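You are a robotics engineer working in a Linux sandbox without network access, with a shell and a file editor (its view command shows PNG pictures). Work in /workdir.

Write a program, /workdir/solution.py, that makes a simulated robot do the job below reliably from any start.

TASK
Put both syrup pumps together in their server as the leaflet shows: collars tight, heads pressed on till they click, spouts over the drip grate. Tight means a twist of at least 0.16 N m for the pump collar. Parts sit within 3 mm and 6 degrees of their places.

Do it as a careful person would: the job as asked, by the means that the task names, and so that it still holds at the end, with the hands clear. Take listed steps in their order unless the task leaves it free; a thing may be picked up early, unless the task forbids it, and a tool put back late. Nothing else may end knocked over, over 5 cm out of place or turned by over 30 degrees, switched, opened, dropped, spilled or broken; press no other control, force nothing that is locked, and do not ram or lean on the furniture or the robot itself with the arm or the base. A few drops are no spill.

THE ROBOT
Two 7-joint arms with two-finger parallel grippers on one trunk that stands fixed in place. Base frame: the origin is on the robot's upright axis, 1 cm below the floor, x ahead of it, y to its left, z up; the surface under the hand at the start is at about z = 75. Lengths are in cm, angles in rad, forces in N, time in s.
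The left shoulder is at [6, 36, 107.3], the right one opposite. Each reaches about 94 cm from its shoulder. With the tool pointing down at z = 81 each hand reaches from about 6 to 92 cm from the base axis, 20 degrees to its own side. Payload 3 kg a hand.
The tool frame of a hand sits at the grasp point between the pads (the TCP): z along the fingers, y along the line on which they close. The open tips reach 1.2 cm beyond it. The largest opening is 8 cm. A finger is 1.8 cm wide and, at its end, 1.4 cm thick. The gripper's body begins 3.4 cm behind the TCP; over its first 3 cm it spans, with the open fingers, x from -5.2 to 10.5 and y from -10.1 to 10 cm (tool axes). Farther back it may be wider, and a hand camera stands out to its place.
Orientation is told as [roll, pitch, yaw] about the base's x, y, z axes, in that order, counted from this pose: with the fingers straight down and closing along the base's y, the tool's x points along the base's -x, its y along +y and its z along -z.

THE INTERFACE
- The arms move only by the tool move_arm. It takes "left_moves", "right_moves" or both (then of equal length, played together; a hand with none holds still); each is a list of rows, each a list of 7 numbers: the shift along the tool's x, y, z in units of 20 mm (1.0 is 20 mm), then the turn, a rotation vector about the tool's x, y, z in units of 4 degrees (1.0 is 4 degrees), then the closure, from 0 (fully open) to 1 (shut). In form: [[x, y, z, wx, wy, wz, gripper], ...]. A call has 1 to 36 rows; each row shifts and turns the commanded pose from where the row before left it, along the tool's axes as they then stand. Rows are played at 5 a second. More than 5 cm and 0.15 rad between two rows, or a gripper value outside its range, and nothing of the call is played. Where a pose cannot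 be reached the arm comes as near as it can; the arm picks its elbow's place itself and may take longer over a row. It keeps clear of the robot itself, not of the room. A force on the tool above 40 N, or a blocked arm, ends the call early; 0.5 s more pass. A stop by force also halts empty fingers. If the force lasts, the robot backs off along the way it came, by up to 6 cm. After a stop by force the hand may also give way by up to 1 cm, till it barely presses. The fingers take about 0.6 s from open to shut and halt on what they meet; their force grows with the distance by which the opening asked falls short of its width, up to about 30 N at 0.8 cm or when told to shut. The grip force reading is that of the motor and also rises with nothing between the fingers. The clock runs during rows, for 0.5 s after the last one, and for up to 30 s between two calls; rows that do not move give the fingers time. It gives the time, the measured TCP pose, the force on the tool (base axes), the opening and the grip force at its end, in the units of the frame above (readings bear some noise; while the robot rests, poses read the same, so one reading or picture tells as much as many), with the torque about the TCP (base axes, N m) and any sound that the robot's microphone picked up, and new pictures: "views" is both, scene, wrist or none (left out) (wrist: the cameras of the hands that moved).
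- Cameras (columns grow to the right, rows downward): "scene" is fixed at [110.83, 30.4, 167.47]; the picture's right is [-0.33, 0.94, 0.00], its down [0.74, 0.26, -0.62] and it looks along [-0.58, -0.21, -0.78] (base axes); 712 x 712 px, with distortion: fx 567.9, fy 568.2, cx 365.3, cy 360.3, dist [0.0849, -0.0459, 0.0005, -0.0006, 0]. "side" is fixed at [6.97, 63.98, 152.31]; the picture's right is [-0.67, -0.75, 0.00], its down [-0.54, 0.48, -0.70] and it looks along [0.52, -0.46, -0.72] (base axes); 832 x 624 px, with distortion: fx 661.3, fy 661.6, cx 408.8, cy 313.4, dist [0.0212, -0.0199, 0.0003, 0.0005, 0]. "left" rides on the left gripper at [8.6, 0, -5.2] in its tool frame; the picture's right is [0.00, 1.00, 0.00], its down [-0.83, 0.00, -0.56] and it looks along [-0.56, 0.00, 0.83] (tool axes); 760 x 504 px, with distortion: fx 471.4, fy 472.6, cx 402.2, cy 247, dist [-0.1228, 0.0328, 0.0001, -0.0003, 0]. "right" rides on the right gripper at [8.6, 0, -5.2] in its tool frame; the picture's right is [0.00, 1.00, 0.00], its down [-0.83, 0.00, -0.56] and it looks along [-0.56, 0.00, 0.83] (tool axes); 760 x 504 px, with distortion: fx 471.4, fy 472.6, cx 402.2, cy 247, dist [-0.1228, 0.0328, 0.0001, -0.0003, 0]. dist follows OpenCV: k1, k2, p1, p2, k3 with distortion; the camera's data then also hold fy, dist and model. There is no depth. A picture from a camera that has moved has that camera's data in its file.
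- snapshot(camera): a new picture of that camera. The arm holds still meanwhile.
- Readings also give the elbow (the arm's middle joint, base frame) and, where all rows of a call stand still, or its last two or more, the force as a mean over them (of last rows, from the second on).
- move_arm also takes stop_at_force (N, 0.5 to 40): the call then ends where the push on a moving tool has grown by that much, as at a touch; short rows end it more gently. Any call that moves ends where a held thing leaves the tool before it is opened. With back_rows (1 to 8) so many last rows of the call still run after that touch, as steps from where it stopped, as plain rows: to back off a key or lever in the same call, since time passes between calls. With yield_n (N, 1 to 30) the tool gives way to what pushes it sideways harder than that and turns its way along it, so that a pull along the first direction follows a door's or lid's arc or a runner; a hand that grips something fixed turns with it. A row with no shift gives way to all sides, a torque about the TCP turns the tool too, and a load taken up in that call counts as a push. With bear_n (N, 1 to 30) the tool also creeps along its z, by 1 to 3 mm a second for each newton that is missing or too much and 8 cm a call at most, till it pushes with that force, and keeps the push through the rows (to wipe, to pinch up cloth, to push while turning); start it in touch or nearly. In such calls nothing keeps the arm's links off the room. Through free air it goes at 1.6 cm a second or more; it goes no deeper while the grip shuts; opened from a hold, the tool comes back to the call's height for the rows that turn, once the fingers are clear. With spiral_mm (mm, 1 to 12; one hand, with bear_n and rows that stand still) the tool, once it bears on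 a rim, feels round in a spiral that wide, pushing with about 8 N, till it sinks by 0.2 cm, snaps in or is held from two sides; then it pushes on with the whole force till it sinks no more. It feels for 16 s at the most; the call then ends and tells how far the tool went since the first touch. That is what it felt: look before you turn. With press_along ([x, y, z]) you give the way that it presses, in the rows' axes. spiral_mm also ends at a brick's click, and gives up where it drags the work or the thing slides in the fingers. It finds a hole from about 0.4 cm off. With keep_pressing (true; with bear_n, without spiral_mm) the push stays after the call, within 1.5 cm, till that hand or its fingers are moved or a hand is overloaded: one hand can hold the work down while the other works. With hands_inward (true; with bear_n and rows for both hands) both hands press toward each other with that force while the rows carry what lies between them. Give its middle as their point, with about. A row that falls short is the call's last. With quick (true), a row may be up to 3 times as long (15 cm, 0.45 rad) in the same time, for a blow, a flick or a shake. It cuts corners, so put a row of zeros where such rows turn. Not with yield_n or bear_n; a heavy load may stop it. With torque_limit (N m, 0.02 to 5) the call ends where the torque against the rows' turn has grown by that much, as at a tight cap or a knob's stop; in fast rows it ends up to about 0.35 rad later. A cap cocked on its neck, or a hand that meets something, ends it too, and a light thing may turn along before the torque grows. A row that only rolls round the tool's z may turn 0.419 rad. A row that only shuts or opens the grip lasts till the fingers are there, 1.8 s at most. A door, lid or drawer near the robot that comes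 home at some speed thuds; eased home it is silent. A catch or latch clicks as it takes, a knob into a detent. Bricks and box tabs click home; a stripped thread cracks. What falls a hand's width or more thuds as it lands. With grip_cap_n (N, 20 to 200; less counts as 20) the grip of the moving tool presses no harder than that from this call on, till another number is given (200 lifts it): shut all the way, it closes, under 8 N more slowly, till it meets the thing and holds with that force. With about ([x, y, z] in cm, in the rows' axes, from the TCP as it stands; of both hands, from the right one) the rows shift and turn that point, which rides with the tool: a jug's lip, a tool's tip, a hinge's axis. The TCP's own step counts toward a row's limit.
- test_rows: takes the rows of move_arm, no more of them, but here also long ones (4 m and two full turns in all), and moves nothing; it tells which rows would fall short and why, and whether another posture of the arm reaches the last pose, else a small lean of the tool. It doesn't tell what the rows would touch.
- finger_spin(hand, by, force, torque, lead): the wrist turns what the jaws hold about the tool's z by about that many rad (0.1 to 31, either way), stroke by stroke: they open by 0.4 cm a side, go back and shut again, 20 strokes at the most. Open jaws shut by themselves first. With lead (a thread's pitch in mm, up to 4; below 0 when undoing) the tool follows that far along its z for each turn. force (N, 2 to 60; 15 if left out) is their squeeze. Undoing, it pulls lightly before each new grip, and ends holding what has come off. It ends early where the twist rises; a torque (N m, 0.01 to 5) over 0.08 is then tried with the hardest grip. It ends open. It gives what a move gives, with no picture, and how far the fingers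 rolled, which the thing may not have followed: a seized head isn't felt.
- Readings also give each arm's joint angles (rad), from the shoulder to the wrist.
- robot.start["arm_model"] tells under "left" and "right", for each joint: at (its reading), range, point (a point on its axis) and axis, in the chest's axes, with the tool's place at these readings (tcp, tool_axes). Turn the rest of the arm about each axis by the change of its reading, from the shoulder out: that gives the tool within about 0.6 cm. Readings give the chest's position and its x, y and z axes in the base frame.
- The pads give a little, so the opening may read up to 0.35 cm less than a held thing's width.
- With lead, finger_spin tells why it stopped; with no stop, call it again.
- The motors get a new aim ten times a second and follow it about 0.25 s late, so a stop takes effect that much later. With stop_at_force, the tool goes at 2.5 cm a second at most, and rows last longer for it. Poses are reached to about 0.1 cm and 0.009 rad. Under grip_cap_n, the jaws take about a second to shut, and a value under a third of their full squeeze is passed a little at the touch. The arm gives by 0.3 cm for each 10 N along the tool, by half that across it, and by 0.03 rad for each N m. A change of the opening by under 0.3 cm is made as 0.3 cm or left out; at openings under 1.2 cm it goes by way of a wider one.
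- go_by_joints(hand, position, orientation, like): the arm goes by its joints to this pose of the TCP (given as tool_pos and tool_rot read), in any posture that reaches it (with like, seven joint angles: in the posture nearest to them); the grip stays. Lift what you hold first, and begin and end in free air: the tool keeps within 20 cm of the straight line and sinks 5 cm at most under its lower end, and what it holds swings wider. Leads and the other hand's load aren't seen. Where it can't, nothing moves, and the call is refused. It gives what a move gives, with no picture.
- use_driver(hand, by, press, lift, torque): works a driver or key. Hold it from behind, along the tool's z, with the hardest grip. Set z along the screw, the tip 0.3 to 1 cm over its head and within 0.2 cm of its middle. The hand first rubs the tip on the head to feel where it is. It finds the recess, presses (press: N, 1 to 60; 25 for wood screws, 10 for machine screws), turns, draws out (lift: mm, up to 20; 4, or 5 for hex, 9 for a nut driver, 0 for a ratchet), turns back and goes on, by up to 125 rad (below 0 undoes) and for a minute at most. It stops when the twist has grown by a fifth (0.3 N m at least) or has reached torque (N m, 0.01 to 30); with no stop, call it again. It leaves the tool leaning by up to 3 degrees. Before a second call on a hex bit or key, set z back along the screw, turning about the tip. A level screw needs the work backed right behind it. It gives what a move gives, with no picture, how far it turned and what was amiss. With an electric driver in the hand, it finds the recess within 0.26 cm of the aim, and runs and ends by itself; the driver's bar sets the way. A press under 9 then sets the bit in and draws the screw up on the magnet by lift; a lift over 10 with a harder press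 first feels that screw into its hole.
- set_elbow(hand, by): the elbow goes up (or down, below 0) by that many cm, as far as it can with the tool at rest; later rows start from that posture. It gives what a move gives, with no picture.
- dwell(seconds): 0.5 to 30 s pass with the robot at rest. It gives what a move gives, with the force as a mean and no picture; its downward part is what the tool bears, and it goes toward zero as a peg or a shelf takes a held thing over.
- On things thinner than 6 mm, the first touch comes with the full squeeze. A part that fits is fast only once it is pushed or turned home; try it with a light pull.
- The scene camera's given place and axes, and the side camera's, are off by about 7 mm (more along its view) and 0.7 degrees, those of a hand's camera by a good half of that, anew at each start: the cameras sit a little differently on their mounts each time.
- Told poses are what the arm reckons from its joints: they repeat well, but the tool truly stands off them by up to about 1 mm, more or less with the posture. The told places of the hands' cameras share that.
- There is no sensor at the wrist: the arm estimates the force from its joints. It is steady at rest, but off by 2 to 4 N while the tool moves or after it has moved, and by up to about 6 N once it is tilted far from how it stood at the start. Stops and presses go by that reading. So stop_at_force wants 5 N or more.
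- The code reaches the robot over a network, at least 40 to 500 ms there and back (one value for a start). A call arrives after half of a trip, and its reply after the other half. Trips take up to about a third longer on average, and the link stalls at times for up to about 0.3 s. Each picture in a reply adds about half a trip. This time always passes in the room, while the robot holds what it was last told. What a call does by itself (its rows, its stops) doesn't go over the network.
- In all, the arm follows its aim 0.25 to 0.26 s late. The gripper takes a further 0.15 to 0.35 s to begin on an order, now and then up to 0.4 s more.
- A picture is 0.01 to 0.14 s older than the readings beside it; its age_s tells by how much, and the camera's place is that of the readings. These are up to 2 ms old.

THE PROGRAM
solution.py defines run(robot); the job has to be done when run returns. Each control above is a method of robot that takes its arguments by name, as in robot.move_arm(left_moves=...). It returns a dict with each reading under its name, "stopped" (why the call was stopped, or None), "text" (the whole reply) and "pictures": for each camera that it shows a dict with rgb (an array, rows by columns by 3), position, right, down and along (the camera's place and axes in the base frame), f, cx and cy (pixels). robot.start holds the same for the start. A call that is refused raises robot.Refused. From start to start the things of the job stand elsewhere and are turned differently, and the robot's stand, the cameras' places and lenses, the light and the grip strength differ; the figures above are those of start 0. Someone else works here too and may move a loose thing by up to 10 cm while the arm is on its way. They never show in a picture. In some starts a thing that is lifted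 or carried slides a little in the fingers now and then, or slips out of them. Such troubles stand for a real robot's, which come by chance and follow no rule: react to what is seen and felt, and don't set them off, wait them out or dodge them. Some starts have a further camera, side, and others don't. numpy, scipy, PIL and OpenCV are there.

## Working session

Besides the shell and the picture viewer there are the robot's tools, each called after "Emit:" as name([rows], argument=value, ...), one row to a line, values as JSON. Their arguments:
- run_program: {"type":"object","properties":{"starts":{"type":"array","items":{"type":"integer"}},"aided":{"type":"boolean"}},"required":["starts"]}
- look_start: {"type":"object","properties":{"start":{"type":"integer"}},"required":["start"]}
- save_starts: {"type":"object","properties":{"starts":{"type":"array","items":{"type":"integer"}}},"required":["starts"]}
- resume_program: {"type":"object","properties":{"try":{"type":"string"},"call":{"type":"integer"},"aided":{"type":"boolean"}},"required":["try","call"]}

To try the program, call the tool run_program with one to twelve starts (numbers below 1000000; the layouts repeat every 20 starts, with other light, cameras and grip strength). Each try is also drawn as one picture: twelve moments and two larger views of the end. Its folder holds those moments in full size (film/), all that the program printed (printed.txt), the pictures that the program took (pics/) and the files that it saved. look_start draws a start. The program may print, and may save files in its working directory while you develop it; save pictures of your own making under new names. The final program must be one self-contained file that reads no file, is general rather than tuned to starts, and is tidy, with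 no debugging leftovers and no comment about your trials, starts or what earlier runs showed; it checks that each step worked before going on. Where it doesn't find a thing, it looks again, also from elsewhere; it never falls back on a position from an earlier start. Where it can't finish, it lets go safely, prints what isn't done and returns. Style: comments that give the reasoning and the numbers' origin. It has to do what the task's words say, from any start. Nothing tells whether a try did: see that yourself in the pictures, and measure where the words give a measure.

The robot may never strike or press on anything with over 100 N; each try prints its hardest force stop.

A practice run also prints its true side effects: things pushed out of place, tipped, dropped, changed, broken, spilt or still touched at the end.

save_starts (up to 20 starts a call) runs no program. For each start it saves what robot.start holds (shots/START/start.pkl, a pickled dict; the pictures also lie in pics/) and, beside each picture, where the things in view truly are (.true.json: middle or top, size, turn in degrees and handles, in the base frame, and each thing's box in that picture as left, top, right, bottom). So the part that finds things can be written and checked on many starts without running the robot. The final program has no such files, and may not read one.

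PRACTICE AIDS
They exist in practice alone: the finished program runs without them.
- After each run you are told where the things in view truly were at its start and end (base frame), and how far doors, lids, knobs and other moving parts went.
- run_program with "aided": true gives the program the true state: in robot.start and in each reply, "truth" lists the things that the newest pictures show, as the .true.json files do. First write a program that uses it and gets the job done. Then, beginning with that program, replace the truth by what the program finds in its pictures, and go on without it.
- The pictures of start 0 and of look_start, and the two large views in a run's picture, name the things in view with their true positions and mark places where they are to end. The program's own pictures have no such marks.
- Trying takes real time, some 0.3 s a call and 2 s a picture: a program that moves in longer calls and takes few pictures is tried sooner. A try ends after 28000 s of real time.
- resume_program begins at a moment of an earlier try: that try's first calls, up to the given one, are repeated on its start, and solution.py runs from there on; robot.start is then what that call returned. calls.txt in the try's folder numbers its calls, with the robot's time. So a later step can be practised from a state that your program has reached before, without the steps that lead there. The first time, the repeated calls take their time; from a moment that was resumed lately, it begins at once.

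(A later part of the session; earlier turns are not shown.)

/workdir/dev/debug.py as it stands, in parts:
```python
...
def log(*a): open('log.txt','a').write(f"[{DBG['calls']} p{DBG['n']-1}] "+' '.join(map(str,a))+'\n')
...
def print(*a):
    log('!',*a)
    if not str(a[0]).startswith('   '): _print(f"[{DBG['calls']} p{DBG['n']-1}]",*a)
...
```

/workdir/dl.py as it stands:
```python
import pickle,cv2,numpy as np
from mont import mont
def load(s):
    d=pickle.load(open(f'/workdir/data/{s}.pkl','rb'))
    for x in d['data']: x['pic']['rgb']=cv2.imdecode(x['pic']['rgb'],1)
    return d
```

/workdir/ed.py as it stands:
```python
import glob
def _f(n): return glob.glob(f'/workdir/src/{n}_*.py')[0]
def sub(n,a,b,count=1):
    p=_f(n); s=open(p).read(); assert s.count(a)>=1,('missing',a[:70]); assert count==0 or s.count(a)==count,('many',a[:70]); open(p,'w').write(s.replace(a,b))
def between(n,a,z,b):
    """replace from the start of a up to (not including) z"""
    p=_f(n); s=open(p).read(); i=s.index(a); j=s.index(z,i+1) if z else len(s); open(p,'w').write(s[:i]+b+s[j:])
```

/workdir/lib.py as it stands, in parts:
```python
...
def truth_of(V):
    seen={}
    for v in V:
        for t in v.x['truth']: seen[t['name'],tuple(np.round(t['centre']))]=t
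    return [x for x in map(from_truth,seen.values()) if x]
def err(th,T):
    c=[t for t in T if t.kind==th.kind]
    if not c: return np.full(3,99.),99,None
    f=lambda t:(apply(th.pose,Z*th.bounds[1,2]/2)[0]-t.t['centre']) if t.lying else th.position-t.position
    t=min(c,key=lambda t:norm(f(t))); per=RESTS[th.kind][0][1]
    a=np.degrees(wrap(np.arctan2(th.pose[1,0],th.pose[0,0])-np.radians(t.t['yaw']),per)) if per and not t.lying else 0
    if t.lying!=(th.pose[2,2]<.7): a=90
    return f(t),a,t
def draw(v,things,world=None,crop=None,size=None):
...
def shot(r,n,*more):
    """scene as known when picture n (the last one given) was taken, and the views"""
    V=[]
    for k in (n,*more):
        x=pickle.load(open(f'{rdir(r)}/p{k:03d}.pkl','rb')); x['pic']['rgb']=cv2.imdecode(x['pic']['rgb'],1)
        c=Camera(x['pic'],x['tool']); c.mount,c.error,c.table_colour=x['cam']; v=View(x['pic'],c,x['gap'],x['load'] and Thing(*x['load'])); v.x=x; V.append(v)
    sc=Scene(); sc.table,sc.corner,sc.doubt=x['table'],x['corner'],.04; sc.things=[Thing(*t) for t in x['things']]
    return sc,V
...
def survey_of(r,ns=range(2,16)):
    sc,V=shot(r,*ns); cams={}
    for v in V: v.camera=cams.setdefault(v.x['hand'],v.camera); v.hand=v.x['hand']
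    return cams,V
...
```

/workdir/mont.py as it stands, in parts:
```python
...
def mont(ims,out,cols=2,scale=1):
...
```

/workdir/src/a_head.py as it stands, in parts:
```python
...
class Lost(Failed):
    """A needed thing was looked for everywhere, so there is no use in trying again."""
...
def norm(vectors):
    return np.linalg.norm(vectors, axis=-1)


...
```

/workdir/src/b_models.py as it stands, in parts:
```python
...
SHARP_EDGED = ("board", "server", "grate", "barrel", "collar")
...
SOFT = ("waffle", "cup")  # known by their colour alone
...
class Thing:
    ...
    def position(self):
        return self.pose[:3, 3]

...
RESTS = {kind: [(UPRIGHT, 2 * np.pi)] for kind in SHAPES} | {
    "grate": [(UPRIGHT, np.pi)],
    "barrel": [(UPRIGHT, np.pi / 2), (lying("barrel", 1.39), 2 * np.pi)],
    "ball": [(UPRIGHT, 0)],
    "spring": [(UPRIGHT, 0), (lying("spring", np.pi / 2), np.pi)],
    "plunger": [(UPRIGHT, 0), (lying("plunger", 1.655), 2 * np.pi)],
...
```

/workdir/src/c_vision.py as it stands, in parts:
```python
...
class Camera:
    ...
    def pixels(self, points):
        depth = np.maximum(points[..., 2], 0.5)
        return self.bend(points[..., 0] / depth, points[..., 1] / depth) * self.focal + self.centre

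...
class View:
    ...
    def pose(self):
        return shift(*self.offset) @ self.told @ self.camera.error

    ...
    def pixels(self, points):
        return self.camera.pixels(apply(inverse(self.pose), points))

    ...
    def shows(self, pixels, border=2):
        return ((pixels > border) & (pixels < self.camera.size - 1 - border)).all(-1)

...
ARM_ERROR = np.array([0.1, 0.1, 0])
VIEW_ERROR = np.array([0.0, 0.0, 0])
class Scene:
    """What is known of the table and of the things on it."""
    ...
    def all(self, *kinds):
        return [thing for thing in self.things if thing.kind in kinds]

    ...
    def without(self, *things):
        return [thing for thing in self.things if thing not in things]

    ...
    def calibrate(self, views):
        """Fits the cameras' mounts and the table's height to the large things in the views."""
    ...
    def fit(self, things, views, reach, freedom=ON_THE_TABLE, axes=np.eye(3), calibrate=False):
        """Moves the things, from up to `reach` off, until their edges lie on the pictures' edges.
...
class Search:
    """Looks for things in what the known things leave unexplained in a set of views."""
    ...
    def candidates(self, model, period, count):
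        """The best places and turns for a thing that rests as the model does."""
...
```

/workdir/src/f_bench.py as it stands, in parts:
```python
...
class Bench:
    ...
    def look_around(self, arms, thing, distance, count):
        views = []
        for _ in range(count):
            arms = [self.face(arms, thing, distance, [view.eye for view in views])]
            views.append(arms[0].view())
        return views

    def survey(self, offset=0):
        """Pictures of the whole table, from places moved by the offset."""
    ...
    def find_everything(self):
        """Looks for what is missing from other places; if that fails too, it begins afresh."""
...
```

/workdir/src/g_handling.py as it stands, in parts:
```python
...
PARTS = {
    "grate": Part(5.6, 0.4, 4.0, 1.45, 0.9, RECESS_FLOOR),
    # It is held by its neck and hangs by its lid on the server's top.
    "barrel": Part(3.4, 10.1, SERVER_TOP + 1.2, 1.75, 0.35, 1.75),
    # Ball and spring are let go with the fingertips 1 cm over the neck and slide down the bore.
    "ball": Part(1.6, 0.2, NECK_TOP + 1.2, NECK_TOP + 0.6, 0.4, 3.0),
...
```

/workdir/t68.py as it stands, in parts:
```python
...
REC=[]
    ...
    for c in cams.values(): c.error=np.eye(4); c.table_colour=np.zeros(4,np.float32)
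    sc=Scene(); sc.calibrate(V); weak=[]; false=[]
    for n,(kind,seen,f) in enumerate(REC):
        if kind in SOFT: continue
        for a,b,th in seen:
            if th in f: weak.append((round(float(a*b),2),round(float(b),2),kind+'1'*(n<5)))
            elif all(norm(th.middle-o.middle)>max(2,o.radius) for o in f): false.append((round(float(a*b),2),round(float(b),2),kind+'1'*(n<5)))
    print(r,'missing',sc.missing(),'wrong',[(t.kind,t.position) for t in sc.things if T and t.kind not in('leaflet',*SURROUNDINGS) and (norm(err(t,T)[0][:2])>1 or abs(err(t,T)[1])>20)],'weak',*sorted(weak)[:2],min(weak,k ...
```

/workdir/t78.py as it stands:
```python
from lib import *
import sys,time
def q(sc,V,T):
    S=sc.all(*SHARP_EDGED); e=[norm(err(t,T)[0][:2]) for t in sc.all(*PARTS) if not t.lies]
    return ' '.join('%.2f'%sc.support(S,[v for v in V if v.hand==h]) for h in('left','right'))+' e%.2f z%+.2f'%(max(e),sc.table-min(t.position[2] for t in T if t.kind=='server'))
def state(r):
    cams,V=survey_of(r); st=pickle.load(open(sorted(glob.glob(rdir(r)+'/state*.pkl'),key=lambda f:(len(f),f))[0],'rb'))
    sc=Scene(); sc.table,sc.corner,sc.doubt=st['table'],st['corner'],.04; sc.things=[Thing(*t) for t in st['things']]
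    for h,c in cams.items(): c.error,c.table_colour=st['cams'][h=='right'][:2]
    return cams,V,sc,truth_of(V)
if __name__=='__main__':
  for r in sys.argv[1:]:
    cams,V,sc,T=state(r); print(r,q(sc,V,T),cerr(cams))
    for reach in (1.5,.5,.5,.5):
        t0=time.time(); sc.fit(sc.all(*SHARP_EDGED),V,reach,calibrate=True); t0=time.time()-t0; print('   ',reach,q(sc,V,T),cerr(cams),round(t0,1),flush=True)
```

Emit:
run_program(starts=[121,115,124,109,122,129], aided=true)

```text
start 121: the program ran to its end; ended at 210 s after 129 calls; force stops 0; side effects: none; picture: runs/050_start121/film.png
truly, at the start (base frame, cm): syrup server middle [53.6, 6.7, 79.8], turned 93.0 degrees; drip grate middle [35.1, 8.1, 75.1], turned 70.0 degrees; pump barrel middle [34.1, 46.3, 80.0], turned 24.0 degrees; valve ball middle [31.4, -5.4, 75.0], turned 52.0 degrees; pump spring middle [62.4, -17.8, 76.4], turned -129.0 degrees; pump plunger middle [53.1, -33.5, 78.6], turned 148.0 degrees; pump barrel middle [48.2, 49.2, 80.0], turned -179.0 degrees; valve ball middle [35.2, -11.2, 75.0], turned 72.0 degrees; pump spring middle [61.7, -13.0, 76.4], turned -155.0 degrees; pump plunger middle [55.8, -27.7, 78.6], turned -22.0 degrees; pump collar middle [50.8, 28.1, 75.3], turned -139.0 degrees; pump head middle [28.2, 28.1, 75.5], turned 3.0 degrees; pump collar middle [38.9, 34.1, 75.3], turned -116.0 degrees; pump head middle [67.7, 47.5, 75.5], turned -26.0 degrees; syrup pump leaflet middle [79.2, -14.6, 87.4], turned -84.0 degrees; drying board middle [48.2, -15.9, 75.2], turned -91.0 degrees
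truly, at the end (base frame, cm): syrup server middle [53.6, 6.7, 79.8], turned 93.0 degrees; drip grate middle [35.1, 8.1, 75.1], turned 70.0 degrees; pump barrel middle [34.1, 46.3, 80.0], turned 24.0 degrees; valve ball middle [31.4, -5.4, 75.0], turned 52.0 degrees; pump spring middle [62.4, -17.8, 76.4], turned -129.0 degrees; pump plunger middle [53.1, -33.5, 78.6], turned 148.0 degrees; pump barrel middle [48.2, 49.2, 80.0], turned -179.0 degrees; valve ball middle [35.2, -11.2, 75.0], turned 72.0 degrees; pump spring middle [61.7, -13.0, 76.4], turned -155.0 degrees; pump plunger middle [55.8, -27.7, 78.6], turned -22.0 degrees; pump collar middle [50.8, 28.1, 75.3], turned -139.0 degrees; pump head middle [28.2, 28.1, 75.5], turned 3.0 degrees; pump collar middle [38.9, 34.1, 75.3], turned -116.0 degrees; pump head middle [67.7, 47.5, 75.5], turned -26.0 degrees; breakfast box right side middle [33.2, -76.0, 74.3], turned to 0.0 degrees (shut 90.0, open 0.0); breakfast box right front ear middle [33.3, -64.2, 74.3], turned to -0.0 degrees (shut 90.0, open 0.0)
truly, parts that move: breakfast box inner wall turns from 90 (shut) to 0 (open) degrees: 0 at the start, 0 to 0 on the way, 0 at the end; breakfast box right front ear turns from 90 (shut) to 0 (open) degrees: -0 at the start, -0 to -0 on the way, -0 at the end; breakfast box left front ear turns from 90 (shut) to 0 (open) degrees: -0 at the start, -0 to -0 on the way, -0 at the end; breakfast box right side turns from 90 (shut) to 0 (open) degrees: 0 at the start, 0 to 0 on the way, 0 at the end
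[125 p39] Stopped: until. Not done: grate, barrel, barrel, ball, ball, spring, spring, plunger, plunger, collar, collar, head, head.

start 115: the program ran to its end; ended at 241 s after 130 calls; force stops 0; side effects: none; picture: runs/050_start115/film.png
truly, at the start (base frame, cm): syrup server middle [58.7, 4.1, 78.6], turned -111.0 degrees; drip grate middle [35.3, 0.0, 73.9], turned -89.0 degrees; pump barrel middle [49.6, 40.4, 78.8], turned -8.0 degrees; valve ball middle [31.4, -31.9, 73.8], turned 161.0 degrees; pump spring middle [48.5, -11.6, 74.1], turned 175.0 degrees; pump plunger middle [59.8, -16.1, 78.2], turned -65.0 degrees; pump barrel middle [70.0, 25.4, 78.8], turned -79.0 degrees; valve ball middle [66.4, -14.0, 73.8], turned -127.0 degrees; pump spring middle [61.4, -35.8, 74.1], turned -172.0 degrees; pump plunger middle [37.9, -15.1, 77.4], turned 29.0 degrees; pump collar middle [52.0, 29.4, 74.1], turned 25.0 degrees; pump head middle [39.8, 29.0, 74.4], turned 74.0 degrees; pump collar middle [60.1, 30.5, 74.1], turned 166.0 degrees; pump head middle [48.8, 49.8, 74.4], turned 85.0 degrees; drying board middle [52.1, -23.2, 74.0], turned -92.0 degrees; syrup pump leaflet middle [83.1, -22.9, 86.3], turned -98.0 degrees
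truly, at the end (base frame, cm): syrup server middle [58.7, 4.1, 78.6], turned -111.0 degrees; drip grate middle [35.3, 0.0, 73.9], turned -89.0 degrees; pump barrel middle [49.6, 40.4, 78.8], turned -8.0 degrees; valve ball middle [31.4, -31.9, 73.8], turned 161.0 degrees; pump spring middle [48.5, -11.6, 74.1], turned 175.0 degrees; pump plunger middle [59.8, -16.1, 78.2], turned -65.0 degrees; pump barrel middle [70.0, 25.4, 78.8], turned -79.0 degrees; valve ball middle [66.4, -14.0, 73.8], turned -127.0 degrees; pump spring middle [61.4, -35.8, 74.1], turned -172.0 degrees; pump plunger middle [37.9, -15.1, 77.4], turned 29.0 degrees; pump collar middle [52.0, 29.4, 74.1], turned 25.0 degrees; pump head middle [39.8, 29.0, 74.4], turned 74.0 degrees; pump collar middle [60.1, 30.5, 74.1], turned 166.0 degrees; pump head middle [48.8, 49.8, 74.4], turned 85.0 degrees; breakfast box right front ear middle [34.9, -70.0, 73.2], turned to -0.0 degrees (shut 90.0, open 0.0); breakfast box right side middle [34.0, -81.7, 73.2], turned to 0.0 degrees (shut 90.0, open 0.0)
truly, parts that move: breakfast box right front ear turns from 90 (shut) to 0 (open) degrees: -0 at the start, -0 to -0 on the way, -0 at the end; breakfast box inner wall turns from 90 (shut) to 0 (open) degrees: 0 at the start, 0 to 0 on the way, 0 at the end; breakfast box right side turns from 90 (shut) to 0 (open) degrees: 0 at the start, 0 to 0 on the way, 0 at the end
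[126 p39] Stopped: until. Not done: grate, barrel, barrel, ball, ball, spring, spring, plunger, plunger, collar, collar, head, head.

start 124: the program ran to its end; ended at 213 s after 130 calls; force stops 0; side effects: none; picture: runs/050_start124/film.png
truly, at the start (base frame, cm): syrup server middle [59.4, 17.3, 79.2], turned -89.0 degrees; drip grate middle [38.7, 14.4, 74.5], turned -88.0 degrees; pump barrel middle [77.1, 32.0, 79.4], turned 112.0 degrees; valve ball middle [49.9, -23.0, 74.4], turned -10.0 degrees; pump spring middle [40.5, -7.3, 75.8], turned 67.0 degrees; pump plunger middle [68.7, -10.2, 78.8], turned -34.0 degrees; pump barrel middle [74.5, 47.7, 79.4], turned 125.0 degrees; valve ball middle [38.3, -18.4, 74.4], turned -167.0 degrees; pump spring middle [61.3, 1.5, 75.8], turned -58.0 degrees; pump plunger middle [67.6, -15.0, 78.8], turned 174.0 degrees; pump collar middle [49.2, 34.4, 74.7], turned 53.0 degrees; pump head middle [39.5, 38.2, 74.9], turned -13.0 degrees; pump collar middle [64.1, 42.2, 74.7], turned 1.0 degrees; pump head middle [49.3, 51.9, 74.9], turned 76.0 degrees; drying board middle [65.9, -12.3, 74.6], turned -99.0 degrees; syrup pump leaflet middle [91.1, -0.5, 86.8], turned -90.0 degrees
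truly, at the end (base frame, cm): syrup server middle [59.4, 17.3, 79.2], turned -89.0 degrees; drip grate middle [38.7, 14.4, 74.5], turned -88.0 degrees; pump barrel middle [77.1, 32.0, 79.4], turned 112.0 degrees; valve ball middle [49.9, -23.0, 74.4], turned -10.0 degrees; pump spring middle [40.5, -7.3, 75.8], turned 67.0 degrees; pump plunger middle [68.7, -10.2, 78.8], turned -34.0 degrees; pump barrel middle [74.5, 47.7, 79.4], turned 125.0 degrees; valve ball middle [38.3, -18.4, 74.4], turned -167.0 degrees; pump spring middle [61.3, 1.5, 75.8], turned -58.0 degrees; pump plunger middle [67.6, -15.0, 78.8], turned 174.0 degrees; pump collar middle [49.2, 34.4, 74.7], turned 53.0 degrees; pump head middle [39.5, 38.2, 74.9], turned -13.0 degrees; pump collar middle [64.1, 42.2, 74.7], turned 1.0 degrees; pump head middle [49.3, 51.9, 74.9], turned 76.0 degrees; breakfast box right side middle [42.8, -72.7, 73.7], turned to 0.0 degrees (shut 90.0, open 0.0)
truly, parts that move: breakfast box inner wall turns from 90 (shut) to 0 (open) degrees: 0 at the start, 0 to 0 on the way, 0 at the end; breakfast box right side turns from 90 (shut) to 0 (open) degrees: 0 at the start, 0 to 0 on the way, 0 at the end
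[126 p39] Stopped: until. Not done: grate, barrel, barrel, ball, ball, spring, spring, plunger, plunger, collar, collar, head, head.

start 109: the program ran to its end; ended at 237 s after 129 calls; force stops 0; side effects: none; picture: runs/050_start109/film.png
truly, at the start (base frame, cm): syrup server middle [61.3, 14.4, 78.9], turned -92.0 degrees; drip grate middle [43.8, 14.4, 74.2], turned -92.0 degrees; pump barrel middle [78.0, 41.3, 79.1], turned -87.0 degrees; valve ball middle [65.5, -20.9, 74.9], turned 35.0 degrees; pump spring middle [51.1, -11.0, 75.5], turned -34.0 degrees; pump plunger middle [65.9, -1.8, 77.7], turned -131.0 degrees; pump barrel middle [63.1, 54.0, 79.1], turned -89.0 degrees; valve ball middle [67.0, -9.8, 74.9], turned -90.0 degrees; pump spring middle [52.5, -2.4, 75.5], turned -88.0 degrees; pump plunger middle [46.1, -6.6, 77.7], turned 26.0 degrees; pump collar middle [68.8, 33.7, 74.4], turned 89.0 degrees; pump head middle [46.5, 35.5, 74.7], turned 122.0 degrees; pump collar middle [58.8, 37.0, 74.4], turned -81.0 degrees; pump head middle [51.2, 46.0, 74.7], turned 108.0 degrees; drying board middle [63.7, -14.3, 74.3], turned -87.0 degrees; syrup pump leaflet middle [92.9, -15.8, 86.6], turned -81.0 degrees
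truly, at the end (base frame, cm): syrup server middle [61.3, 14.4, 78.9], turned -92.0 degrees; drip grate middle [43.8, 14.4, 74.2], turned -92.0 degrees; pump barrel middle [78.0, 41.3, 79.1], turned -87.0 degrees; valve ball middle [65.5, -20.9, 74.9], turned 35.0 degrees; pump spring middle [51.1, -11.0, 75.5], turned -34.0 degrees; pump plunger middle [65.9, -1.8, 77.7], turned -131.0 degrees; pump barrel middle [63.1, 54.0, 79.1], turned -89.0 degrees; valve ball middle [67.0, -9.8, 74.9], turned -90.0 degrees; pump spring middle [52.5, -2.4, 75.5], turned -88.0 degrees; pump plunger middle [46.1, -6.6, 77.7], turned 26.0 degrees; pump collar middle [68.8, 33.7, 74.4], turned 89.0 degrees; pump head middle [46.5, 35.5, 74.7], turned 122.0 degrees; pump collar middle [58.8, 37.0, 74.4], turned -81.0 degrees; pump head middle [51.2, 46.0, 74.7], turned 108.0 degrees
truly, parts that move: breakfast box inner wall turns from 90 (shut) to 0 (open) degrees: 0 at the start, 0 to 0 on the way, 0 at the end; breakfast box front wall turns from 90 (shut) to 0 (open) degrees: -0 at the start, -0 to -0 on the way, -0 at the end; breakfast box wall top turns from 90 (shut) to 0 (open) degrees: -0 at the start, -0 to -0 on the way, -0 at the end
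[125 p39] Stopped: until. Not done: grate, barrel, barrel, ball, ball, spring, spring, plunger, plunger, collar, collar, head, head.

start 122: the program ran to its end; ended at 223 s after 130 calls; force stops 0; side effects: none; picture: runs/050_start122/film.png
truly, at the start (base frame, cm): syrup server middle [49.6, 10.2, 79.6], turned 94.0 degrees; drip grate middle [28.2, 21.3, 74.9], turned -72.0 degrees; pump barrel middle [57.4, 31.2, 79.8], turned 84.0 degrees; valve ball middle [25.4, 5.7, 74.8], turned -14.0 degrees; pump spring middle [34.6, -10.1, 76.2], turned 36.0 degrees; pump plunger middle [30.7, -0.5, 78.4], turned -21.0 degrees; pump barrel middle [42.0, 48.4, 79.8], turned 134.0 degrees; valve ball middle [29.6, -21.1, 74.8], turned 7.0 degrees; pump spring middle [37.3, -15.6, 75.1], turned -74.0 degrees; pump plunger middle [33.1, 7.2, 78.4], turned -106.0 degrees; pump collar middle [43.6, 29.7, 75.1], turned 152.0 degrees; pump head middle [29.1, 35.8, 75.3], turned 89.0 degrees; pump collar middle [72.1, 45.7, 75.1], turned -28.0 degrees; pump head middle [26.1, 55.9, 75.3], turned 167.0 degrees; syrup pump leaflet middle [75.5, -15.9, 87.3], turned -88.0 degrees; drying board middle [51.1, -17.1, 75.0], turned -75.0 degrees
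truly, at the end (base frame, cm): syrup server middle [49.6, 10.2, 79.6], turned 94.0 degrees; drip grate middle [28.2, 21.3, 74.9], turned -72.0 degrees; pump barrel middle [57.4, 31.2, 79.8], turned 84.0 degrees; valve ball middle [25.4, 5.7, 74.8], turned -14.0 degrees; pump spring middle [34.6, -10.1, 76.2], turned 36.0 degrees; pump plunger middle [30.7, -0.5, 78.4], turned -21.0 degrees; pump barrel middle [42.0, 48.4, 79.8], turned 134.0 degrees; valve ball middle [29.6, -21.1, 74.8], turned 7.0 degrees; pump spring middle [37.3, -15.6, 75.1], turned -74.0 degrees; pump plunger middle [33.1, 7.2, 78.4], turned -106.0 degrees; pump collar middle [43.6, 29.7, 75.1], turned 152.0 degrees; pump head middle [29.1, 35.8, 75.3], turned 89.0 degrees; pump collar middle [72.1, 45.7, 75.1], turned -28.0 degrees; pump head middle [26.1, 55.9, 75.3], turned 167.0 degrees; breakfast box right side middle [30.9, -75.3, 74.1], turned to 0.0 degrees (shut 90.0, open 0.0); breakfast box right front ear middle [30.9, -63.6, 74.1], turned to -0.0 degrees (shut 90.0, open 0.0)
truly, parts that move: breakfast box left front ear turns from 90 (shut) to 0 (open) degrees: -0 at the start, -0 to -0 on the way, -0 at the end; breakfast box right side turns from 90 (shut) to 0 (open) degrees: 0 at the start, 0 to 0 on the way, 0 at the end; breakfast box right front ear turns from 90 (shut) to 0 (open) degrees: -0 at the start, -0 to -0 on the way, -0 at the end
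[126 p39] Stopped: until. Not done: grate, barrel, barrel, ball, ball, spring, spring, plunger, plunger, collar, collar, head, head.

start 129: the program ran to its end; ended at 266 s after 128 calls; force stops 0; side effects: none; picture: runs/050_start129/film.png
truly, at the start (base frame, cm): syrup server middle [61.4, 14.4, 79.4], turned -92.0 degrees; drip grate middle [43.8, 14.4, 74.7], turned -92.0 degrees; pump barrel middle [78.0, 41.2, 79.6], turned -87.0 degrees; valve ball middle [65.4, -20.9, 75.4], turned 35.0 degrees; pump spring middle [51.1, -11.0, 76.0], turned -34.0 degrees; pump plunger middle [65.9, -1.9, 78.2], turned -131.0 degrees; pump barrel middle [63.1, 54.0, 79.6], turned -89.0 degrees; valve ball middle [67.0, -9.9, 75.4], turned -90.0 degrees; pump spring middle [52.5, -2.4, 76.0], turned -88.0 degrees; pump plunger middle [46.1, -6.6, 78.2], turned 26.0 degrees; pump collar middle [68.8, 33.6, 74.9], turned 89.0 degrees; pump head middle [46.5, 35.5, 75.1], turned 122.0 degrees; pump collar middle [58.8, 36.9, 74.9], turned -81.0 degrees; pump head middle [51.2, 46.0, 75.1], turned 108.0 degrees; drying board middle [63.7, -14.3, 74.8], turned -87.0 degrees; applesauce cup middle [55.3, -45.8, 75.5], turned -87.0 degrees
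truly, at the end (base frame, cm): syrup server middle [61.4, 14.4, 79.4], turned -92.0 degrees; drip grate middle [43.8, 14.4, 74.7], turned -92.0 degrees; pump barrel middle [78.0, 41.2, 79.6], turned -87.0 degrees; valve ball middle [65.4, -20.9, 75.4], turned 35.0 degrees; pump spring middle [51.1, -11.0, 76.0], turned -34.0 degrees; pump plunger middle [65.9, -1.9, 78.2], turned -131.0 degrees; pump barrel middle [63.1, 54.0, 79.6], turned -89.0 degrees; valve ball middle [67.0, -9.9, 75.4], turned -90.0 degrees; pump spring middle [52.5, -2.4, 76.0], turned -88.0 degrees; pump plunger middle [46.1, -6.6, 78.2], turned 26.0 degrees; pump collar middle [68.8, 33.6, 74.9], turned 89.0 degrees; pump head middle [46.5, 35.5, 75.1], turned 122.0 degrees; pump collar middle [58.8, 36.9, 74.9], turned -81.0 degrees; pump head middle [51.2, 46.0, 75.1], turned 108.0 degrees
truly, parts that move: breakfast box inner wall turns from 90 (shut) to 0 (open) degrees: 0 at the start, 0 to 0 on the way, 0 at the end; breakfast box wall top turns from 90 (shut) to 0 (open) degrees: -0 at the start, -0 to -0 on the way, -0 at the end
[125 p39] Stopped: until. Not done: grate, barrel, barrel, ball, ball, spring, spring, plunger, plunger, collar, collar, head, head.
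```

```bash
cd /workdir && cat > t82.py <<'E'
from t78 import *
import lib
A=(.1,.1,0); N=(0,0,0); B=(.01,.01,.005)
VAR=[(N,N,()),(A,N,()),(N,N,range(6)),(A,N,range(3)),(A,N,range(3,6)),(A,N,range(6)),(A,B,range(6)),((.1,.1,.1),N,range(6))]
for r in sys.argv[1:]:
    W=shot(r,*range(16,40))[1]; out=[]
    for v in W: v.hand=v.x['hand']
    for a,b,use in VAR:
        lib.ARM_ERROR[:]=a; lib.VIEW_ERROR[:]=b
        cams,V,sc,T=state(r); T=truth_of(V+W)
        for v in W: v.camera=cams[v.hand]; v.offset=np.zeros(3)
        for reach in(.8,.4): sc.fit(sc.all(*SHARP_EDGED),V+[W[k+j] for k in use for j in(0,12)],reach,calibrate=True)
        o=''
        for j in(12,0):
            E=[];S=[]
            for k,t in enumerate(sc.all('board','collar')[:2]):
                tr=err(t,T)[2]; U=W[j+6+3*k:j+9+3*k]
                for v in U:
                    t.pose=tr.pose.copy(); t.pose[2,3]=sc.table
                    if sc.fit([t],[v],.6,(.5,.5,0,0,0,0))>.25: E.append((t.position-tr.position)[:2])
                S.append(sc.fit([t],U,.6))
            o+='%2d/%2d/%2d '%(100*np.sqrt((np.array(E)**2).sum(1).mean()),100*np.sqrt(np.var(E,0).sum()),100*np.mean(S))
        out.append(o+'z%+3d'%(100*(sc.table-min(t.position[2] for t in T if t.kind=='server'))))
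    print(r[4:],' | '.join(out),flush=True)
E
(OMP_NUM_THREADS=1 python3 t82.py 050_121 050_115 050_124 > /tmp/a.txt 2>&1 & OMP_NUM_THREADS=1 python3 t82.py 050_109 050_122 050_129 > /tmp/b.txt 2>&1; wait); cat /tmp/a.txt /tmp/b.txt | cut -c1-220 | tail -20
```

```text
121 12/ 3/72 44/35/38 z-14 | 13/ 3/73 22/10/59 z +0 | 13/ 5/71 24/11/60 z -6 | 13/ 4/71 23/10/64 z -4 | 13/ 3/72 22/ 9/61 z -3 | 13/ 3/72 22/ 9/63 z -4 | 13/ 4/73 22/ 9/63 z -3 | 13/ 3/74 23/10/64 z -6
115  6/ 4/70 16/14/54 z +7 |  9/ 7/65  8/ 7/67 z -6 |  6/ 4/71  8/ 4/72 z +4 |  6/ 4/71  7/ 4/72 z +2 |  6/ 5/69  8/ 5/70 z -3 |  6/ 4/71  8/ 4/72 z -1 |  6/ 4/72  7/ 4/73 z -6 |  7/ 5/70  8/ 5/69 z -2
124 13/11/67  4/ 4/62 z -8 | 12/ 9/69 17/16/45 z -5 | 11/ 8/71  4/ 3/65 z-10 | 10/ 8/70  4/ 3/66 z -7 | 11/ 9/70  5/ 5/65 z -7 | 11/ 8/71  4/ 3/66 z -8 | 11/ 9/71  4/ 4/66 z-12 | 12/10/71  4/ 4/62 z-11
109 13/ 9/68 19/19/44 z +6 | 13/ 8/69 18/14/60 z+11 | 10/ 4/75  9/ 3/74 z -3 | 11/ 6/73  9/ 4/74 z +3 | 11/ 6/73 11/ 6/73 z +3 | 11/ 5/73 10/ 4/74 z +1 | 10/ 5/75 11/ 4/75 z -3 | 13/ 8/71  9/ 3/70 z -3
122  8/ 6/68  7/ 6/71 z -8 |  7/ 6/69 10/10/64 z -4 |  7/ 6/70  6/ 6/70 z-11 |  7/ 5/70  6/ 6/70 z -9 |  8/ 7/68  7/ 6/70 z-12 |  7/ 6/70  6/ 6/70 z-12 |  7/ 6/71  6/ 5/72 z-17 |  7/ 5/70  6/ 6/70 z-12
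129  8/ 7/67 12/ 7/59 z-13 |  7/ 7/68 26/21/46 z -9 |  7/ 6/68 15/ 9/63 z-16 |  7/ 6/68 14/ 7/66 z -9 |  7/ 6/68 16/ 9/66 z-11 |  7/ 6/68 15/ 7/66 z-11 |  7/ 6/69 16/ 8/67 z-16 |  8/ 8/68 14/ 7/60 z-16
```

```bash
cd /workdir && cp /tmp/c_vision_before.py src/c_vision.py && cat > e17.py <<'E'
from ed import *
between('f','    def find_everything(',None,'''    def find_everything(self):
        """Looks for what is missing from other places; if that fails too, it begins afresh."""
        for offset, read in zip((0, 4, -4, 2), (self.scene.calibrate, self.scene.find_missing) * 2):
            read(views := self.survey(offset))
            missing = [kind for kind in self.scene.missing() if kind in ("server", *PARTS)]
            if not missing:
                return self.tune_cameras(views)
        raise Lost(f"nowhere to be seen: {', '.join(missing)}")

    def tune_cameras(self, views):
        """All of a mount's error shows only between views of one thing from opposite sides and
        from near and far, which the survey may lack."""
        for arm, distance in itertools.product(reversed(self.arms), (24, 38)):
            try:
                views += self.look_around([arm], self.scene.server, distance, 3)
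            except Failed as failure:
                print(f"{arm.hand} camera: {failure}")
        for reach in (0.8, 0.4):
            self.scene.fit(self.scene.all(*SHARP_EDGED), views, reach, calibrate=True)


''')
E
python3 e17.py; grep -n "FAINT =" -B1 src/*.py; cat > t83.py <<'E'
from t78 import *
import re
def cands(sc,V,kind,c):
    S=Search(sc,V,c,(16,16)); o=[]
    for rest,per in RESTS[kind]:
        for score,th in S.candidates(Thing(kind,rest),per,5): o.append((round(float(score),2),round(float(sc.fit([th],V,.5+th.radius/12+.08)),2),th))
    return o
def case(r,n,kind,cams=None):
    sc,V=shot(r,n,n+1,n+2)
    if cams:
        for v in V: v.camera=cams[v.x['hand']]
    T=[np.array(t['centre']) for v in V for t in v.x['truth'] if kind in t['name']]
    L=[t for t in sc.all(kind) if not t.fitted]
    if not L: return
    eye=np.mean([v.eye+v.pose[:3,2]*34 for v in V],0); s=min(L,key=lambda t:norm((t.position-eye)[:2])); sc.things=sc.without(s)
    o=cands(sc,V,kind,s.position[:2]); ok=[x for x in o if T and min(norm(x[2].middle-t) for t in T)<1]; far=[x for x in o if not T or min(norm(x[2].middle-t) for t in T)>3]
    f=lambda L:max([x[:2] for x in L],key=lambda x:x[0]*x[1],default=None)
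    print(r,n,kind,f(ok),'false',f(far),end=' | ',flush=True)
cams,V,sc,T=state('050_121'); W=shot('050_121',*range(16,22),*range(28,34))[1]
for v in W: v.camera=cams[v.x['hand']]
for reach in(.8,.4): sc.fit(sc.all(*SHARP_EDGED),V+W,reach,calibrate=True)
case('049_121',22,'spring',cams); print()
for f in sorted(glob.glob('runs/0[34]*/log.txt')):
    for l in open(f):
        m=re.search(r'found (spring|ball|plunger) p(\d+)',l)
        if m: case(f.split('/')[1].replace('start',''),int(m[2]),m[1])
E
python3 t83.py 2>&1 | cut -c1-4500
```

```text
src/b_models.py-162-SHARP_EDGED = ("board", "server", "grate", "barrel", "collar")
src/b_models.py:163:FAINT = ("spring", "ball")  # bright wire and a mirror show little of their outlines
049_121 22 spring (0.22, 0.22) false None | 
038_61 127 ball (0.36, 0.47) false None | 038_61 132 ball (0.38, 0.37) false None | 038_61 137 ball (0.42, 0.37) false None | 038_61 147 ball (0.25, 0.58) false None | 038_61 157 spring (0.36, 0.31) false (0.04, 0.37) | 038_61 171 spring (0.36, 0.33) false (0.07, 0.49) | 038_61 186 plunger (0.58, 0.59) false (0.32, 0.23) | 038_61 196 plunger (0.66, 0.46) false (0.35, 0.16) | 038_61 201 plunger (0.54, 0.49) false (0.36, 0.33) | 038_63 67 ball None false (0.1, 0.34) | 038_63 95 ball None false (0.16, 0.36) | 038_63 123 spring (0.48, 0.72) false None | 038_63 133 spring (0.39, 0.43) false None | 038_63 143 plunger (0.42, 0.73) false (0.15, 0.22) | 038_63 153 plunger None false (0.03, 0.33) | 038_66 51 plunger (0.14, 0.71) false (0.08, 0.27) | 038_66 67 ball (0.16, 0.61) false None | 038_66 77 ball (0.24, 0.51) false (0.06, 0.48) | 038_66 85 ball (0.29, 0.6) false (0.13, 0.32) | 038_66 99 spring (0.51, 0.47) false (0.07, 0.45) | 038_66 103 plunger (0.2, 0.75) false (0.04, 0.16) | 038_66 113 spring (0.25,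 0.38) false None | 038_66 123 plunger (0.62, 0.52) false (0.35, 0.31) | 038_66 133 plunger (0.66, 0.47) false (0.34, 0.3) | 038_69 55 ball (0.49, 0.56) false (0.13, 0.35) | 038_69 65 ball (0.43, 0.46) false (0.08, 0.46) | 038_69 75 spring (0.45, 0.4) false None | 038_69 85 spring (0.48, 0.4) false None | 038_69 95 plunger (0.66, 0.49) false (0.33, 0.32) | 038_69 105 plunger (0.64, 0.38) false (0.34, 0.26) | 041_102 63 plunger (0.27, 0.71) false (0.12, 0.2) | 041_105 20 plunger (0.18, 0.58) false (0.13, 0.17) | 041_107 83 plunger (0.27, 0.67) false (0.05, 0.19) | 041_108 49 plunger (0.2, 0.6) false (0.15, 0.16) | 041_108 52 plunger (0.22, 0.63) false (0.08, 0.29) | 042_111 42 ball (0.49, 0.34) false (0.07, 0.31) | 042_113 45 ball (0.29, 0.44) false (0.05, 0.24) | 042_113 50 ball (0.31, 0.49) false None | 042_114 58 ball None false (0.17, 0.61) | 042_116 52 spring (0.44, 0.28) false (0.07, 0.45) | 048_111 67 plunger (0.35, 0.83) false (0.26, 0.21) | 048_113 52 spring (0.49, 0.33) false (0.12, 0.63) | 048_113 61 spring (0.41, 0.3) false (0.07, 0.46) | 048_113 71 spring (0.36, 0.49) false (0.06, 0.37) | 048_113 80 spring (0.36, 0.38) false None | 048_114 55 plunger (0.4, 0.51) false (0.31, 0.18) | 049_120 58 plunger (0.42, 0.72) false (0.27, 0.2) | 049_122 58 plunger (0.32, 0.77) false (0.2, 0.21) | 049_123 36 plunger (0.33, 0.72) false (0.22, 0.22) | 049_128 41 plunger (0.2, 0.71) false (0.08, 0.18) | 049_128 50 plunger (0.16, 0.63) false (0.1, 0.24) | 
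```

```bash
cd /workdir && python3 - <<'E'
s=open('t68.py').read()
i=s.index("    sc=Scene(); sc.calibrate")
s=s[:i]+'''    sc=Scene(); sc.calibrate(V)
    for n,(kind,seen,f) in enumerate(REC):
        if kind in SOFT or n<5: continue
        for a,b,th in seen:
            if th in f: print(r,kind,'T',round(float(a),3),round(float(b),3),int(th.lies))
            elif all(norm(th.middle-o.middle)>max(2,o.radius) for o in f): print(r,kind,'F',round(float(a),3),round(float(b),3),int(th.lies),flush=True)
'''
open('t84.py','w').write(s)
E
(OMP_NUM_THREADS=1 python3 t84.py 041_10{0..9} 042_11{0..4} > /tmp/a.txt 2>&1 & OMP_NUM_THREADS=1 python3 t84.py 049_12{0..9} 042_11{5..9} > /tmp/b.txt 2>&1; wait); cat /tmp/a.txt /tmp/b.txt > data/cands.txt; python3 - <<'E'
import collections
D=collections.defaultdict(list)
for l in open('/workdir/data/cands.txt'):
    p=l.split()
    if len(p)==6: D[p[1],p[2]].append((round(float(p[3]),2),round(float(p[4]),2)))
for k in ('spring','ball','plunger','collar','head','grate','barrel'):
    T,F=D[k,'T'],D[k,'F']
    print(k,len(T),'T score',sorted(T)[:3],'sup',sorted(T,key=lambda x:x[1])[:3],'prod',sorted(T,key=lambda x:x[0]*x[1])[:2]); print('     F score',sorted(F)[-3:],'prod',sorted(F,key=lambda x:x[0]*x[1])[-4:])
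E
```

```text
spring 60 T score [(0.34, 0.66), (0.35, 0.58), (0.38, 0.64)] sup [(0.41, 0.37), (0.4, 0.39), (0.63, 0.4)] prod [(0.41, 0.37), (0.4, 0.39)]
     F score [(0.24, 0.08), (0.24, 0.33), (0.25, 0.29)] prod [(0.22, 0.3), (0.25, 0.29), (0.2, 0.37), (0.24, 0.33)]
ball 60 T score [(0.18, 0.65), (0.2, 0.67), (0.24, 0.65)] sup [(0.63, 0.38), (0.57, 0.4), (0.32, 0.43)] prod [(0.18, 0.65), (0.2, 0.67)]
     F score [(0.26, 0.2), (0.26, 0.26), (0.27, 0.23)] prod [(0.21, 0.49), (0.14, 0.75), (0.19, 0.6), (0.22, 0.61)]
plunger 60 T score [(0.22, 0.62), (0.22, 0.67), (0.23, 0.64)] sup [(0.49, 0.48), (0.76, 0.48), (0.49, 0.49)] prod [(0.22, 0.62), (0.24, 0.61)]
     F score [(0.55, 0.15), (0.55, 0.15), (0.57, 0.15)] prod [(0.34, 0.35), (0.38, 0.33), (0.37, 0.34), (0.39, 0.34)]
collar 60 T score [(0.49, 0.81), (0.57, 0.72), (0.63, 0.72)] sup [(0.68, 0.65), (0.66, 0.67), (0.71, 0.68)] prod [(0.49, 0.81), (0.57, 0.72)]
     F score [(0.29, 0.26), (0.3, 0.22), (0.3, 0.24)] prod [(0.3, 0.22), (0.28, 0.24), (0.3, 0.24), (0.29, 0.26)]
head 60 T score [(0.47, 0.7), (0.57, 0.72), (0.65, 0.69)] sup [(0.69, 0.6), (0.72, 0.64), (0.67, 0.65)] prod [(0.47, 0.7), (0.57, 0.72)]
     F score [(0.49, 0.47), (0.5, 0.15), (0.57, 0.23)] prod [(0.43, 0.39), (0.36, 0.53), (0.39, 0.53), (0.49, 0.47)]
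grate 30 T score [(0.64, 0.61), (0.64, 0.71), (0.65, 0.66)] sup [(0.72, 0.57), (0.72, 0.59), (0.71, 0.59)] prod [(0.64, 0.61), (0.72, 0.57)]
     F score [(0.15, 0.12), (0.16, 0.08), (0.17, 0.07)] prod [(0.06, 0.38), (0.1, 0.31), (0.1, 0.35), (0.08, 0.46)]
barrel 60 T score [(0.23, 0.82), (0.44, 0.82), (0.47, 0.81)] sup [(0.63, 0.71), (0.55, 0.76), (0.51, 0.76)] prod [(0.23, 0.82), (0.44, 0.82)]
     F score [(0.08, 0.16), (0.08, 0.27), (0.12, 0.12)] prod [(0.08, 0.12), (0.08, 0.16), (0.12, 0.12), (0.08, 0.27)]
```

```bash
cd /workdir && python3 - <<'E'
import collections
D=collections.defaultdict(lambda:{'T':[],'F':[1e-3]})
for l in open('/workdir/data/cands.txt'):
    p=l.split()
    if len(p)==6: D[p[0],p[1]][p[2]].append(float(p[3])*float(p[4]))
print(*[(k,round(min(v['T']),2),round(max(v['F']),2)) for k,v in sorted(D.items(),key=lambda kv:min(kv[1]['T'] or [9])/max(kv[1]['F'])) if k[1] not in('server','board','leaflet')][:10])
E
grep -n "^COUNTS" -B2 -A3 src/b_models.py; cat > t85.py <<'E'
exec(open('t68.py').read().split('for r in sys.argv')[0])
ims=[]
for r in sys.argv[1:]:
    cams,V=survey_of(r); REC.clear()
    for c in cams.values(): c.error=np.eye(4); c.table_colour=np.zeros(4,np.float32)
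    sc=Scene(); sc.calibrate(V)
    kind,seen,f=[x for x in REC if x[0]=='ball'][-1]
    for a,b,th in sorted(seen,key=lambda e:-e[0]*e[1])[:3]:
        U=sorted([v for v in V if v.shows(v.pixels(th.middle),20).all()],key=lambda v:norm(v.eye-th.middle))[:3]
        for v in (U*3)[:3]:
            im=draw(v,[],crop=th,size=150); cv2.putText(im,f'{a:.2f} {b:.2f}',(3,14),0,.5,(0,255,255),1); ims.append(im)
        print(r,th.middle)
mont(ims,'v/a.png',9,1)
E
python3 t85.py $(awk '$2=="ball" && $3=="F" && $4*$5>0.095 {print $1}' data/cands.txt | sort -u | head -4)
```

```text
(('041_105', 'plunger'), 0.14, 0.11) (('049_125', 'plunger'), 0.15, 0.11) (('042_118', 'ball'), 0.12, 0.08) (('049_128', 'plunger'), 0.15, 0.09) (('041_105', 'ball'), 0.18, 0.1) (('049_121', 'plunger'), 0.19, 0.11) (('041_108', 'plunger'), 0.18, 0.1) (('041_106', 'plunger'), 0.19, 0.1) (('049_126', 'plunger'), 0.2, 0.1) (('049_128', 'ball'), 0.13, 0.07)
158-SURROUNDINGS = ("floor", "neighbour")
159-# How many there are of each, in the order of the search: large and plain things first.
160:COUNTS = {"board": 1, "server": 1, "leaflet": 1, "grate": 1, "barrel": 2, "head": 2, "cup": 1,
161-          "waffle": 1, "collar": 2, "plunger": 2, "spring": 2, "ball": 2}
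162-SHARP_EDGED = ("board", "server", "grate", "barrel", "collar")
163-FAINT = ("spring", "ball")  # bright wire and a mirror show little of their outlines
041_105 [ 44.24 -22.42  74.74]
041_105 [ 43.71 -27.3   74.74]
041_105 [75.67 40.06 74.73]
041_106 [52.55 -0.63 74.91]
041_106 [ 27.77 -12.3   74.91]
041_106 [73.54 36.58 74.9 ]
041_109 [66.94 -9.93 75.23]
041_109 [ 65.42 -21.07  75.23]
041_109 [70.89 33.67 74.42]
049_129 [66.96 -9.84 75.55]
049_129 [ 65.42 -20.96  75.55]
049_129 [70.92 33.63 74.75]
```

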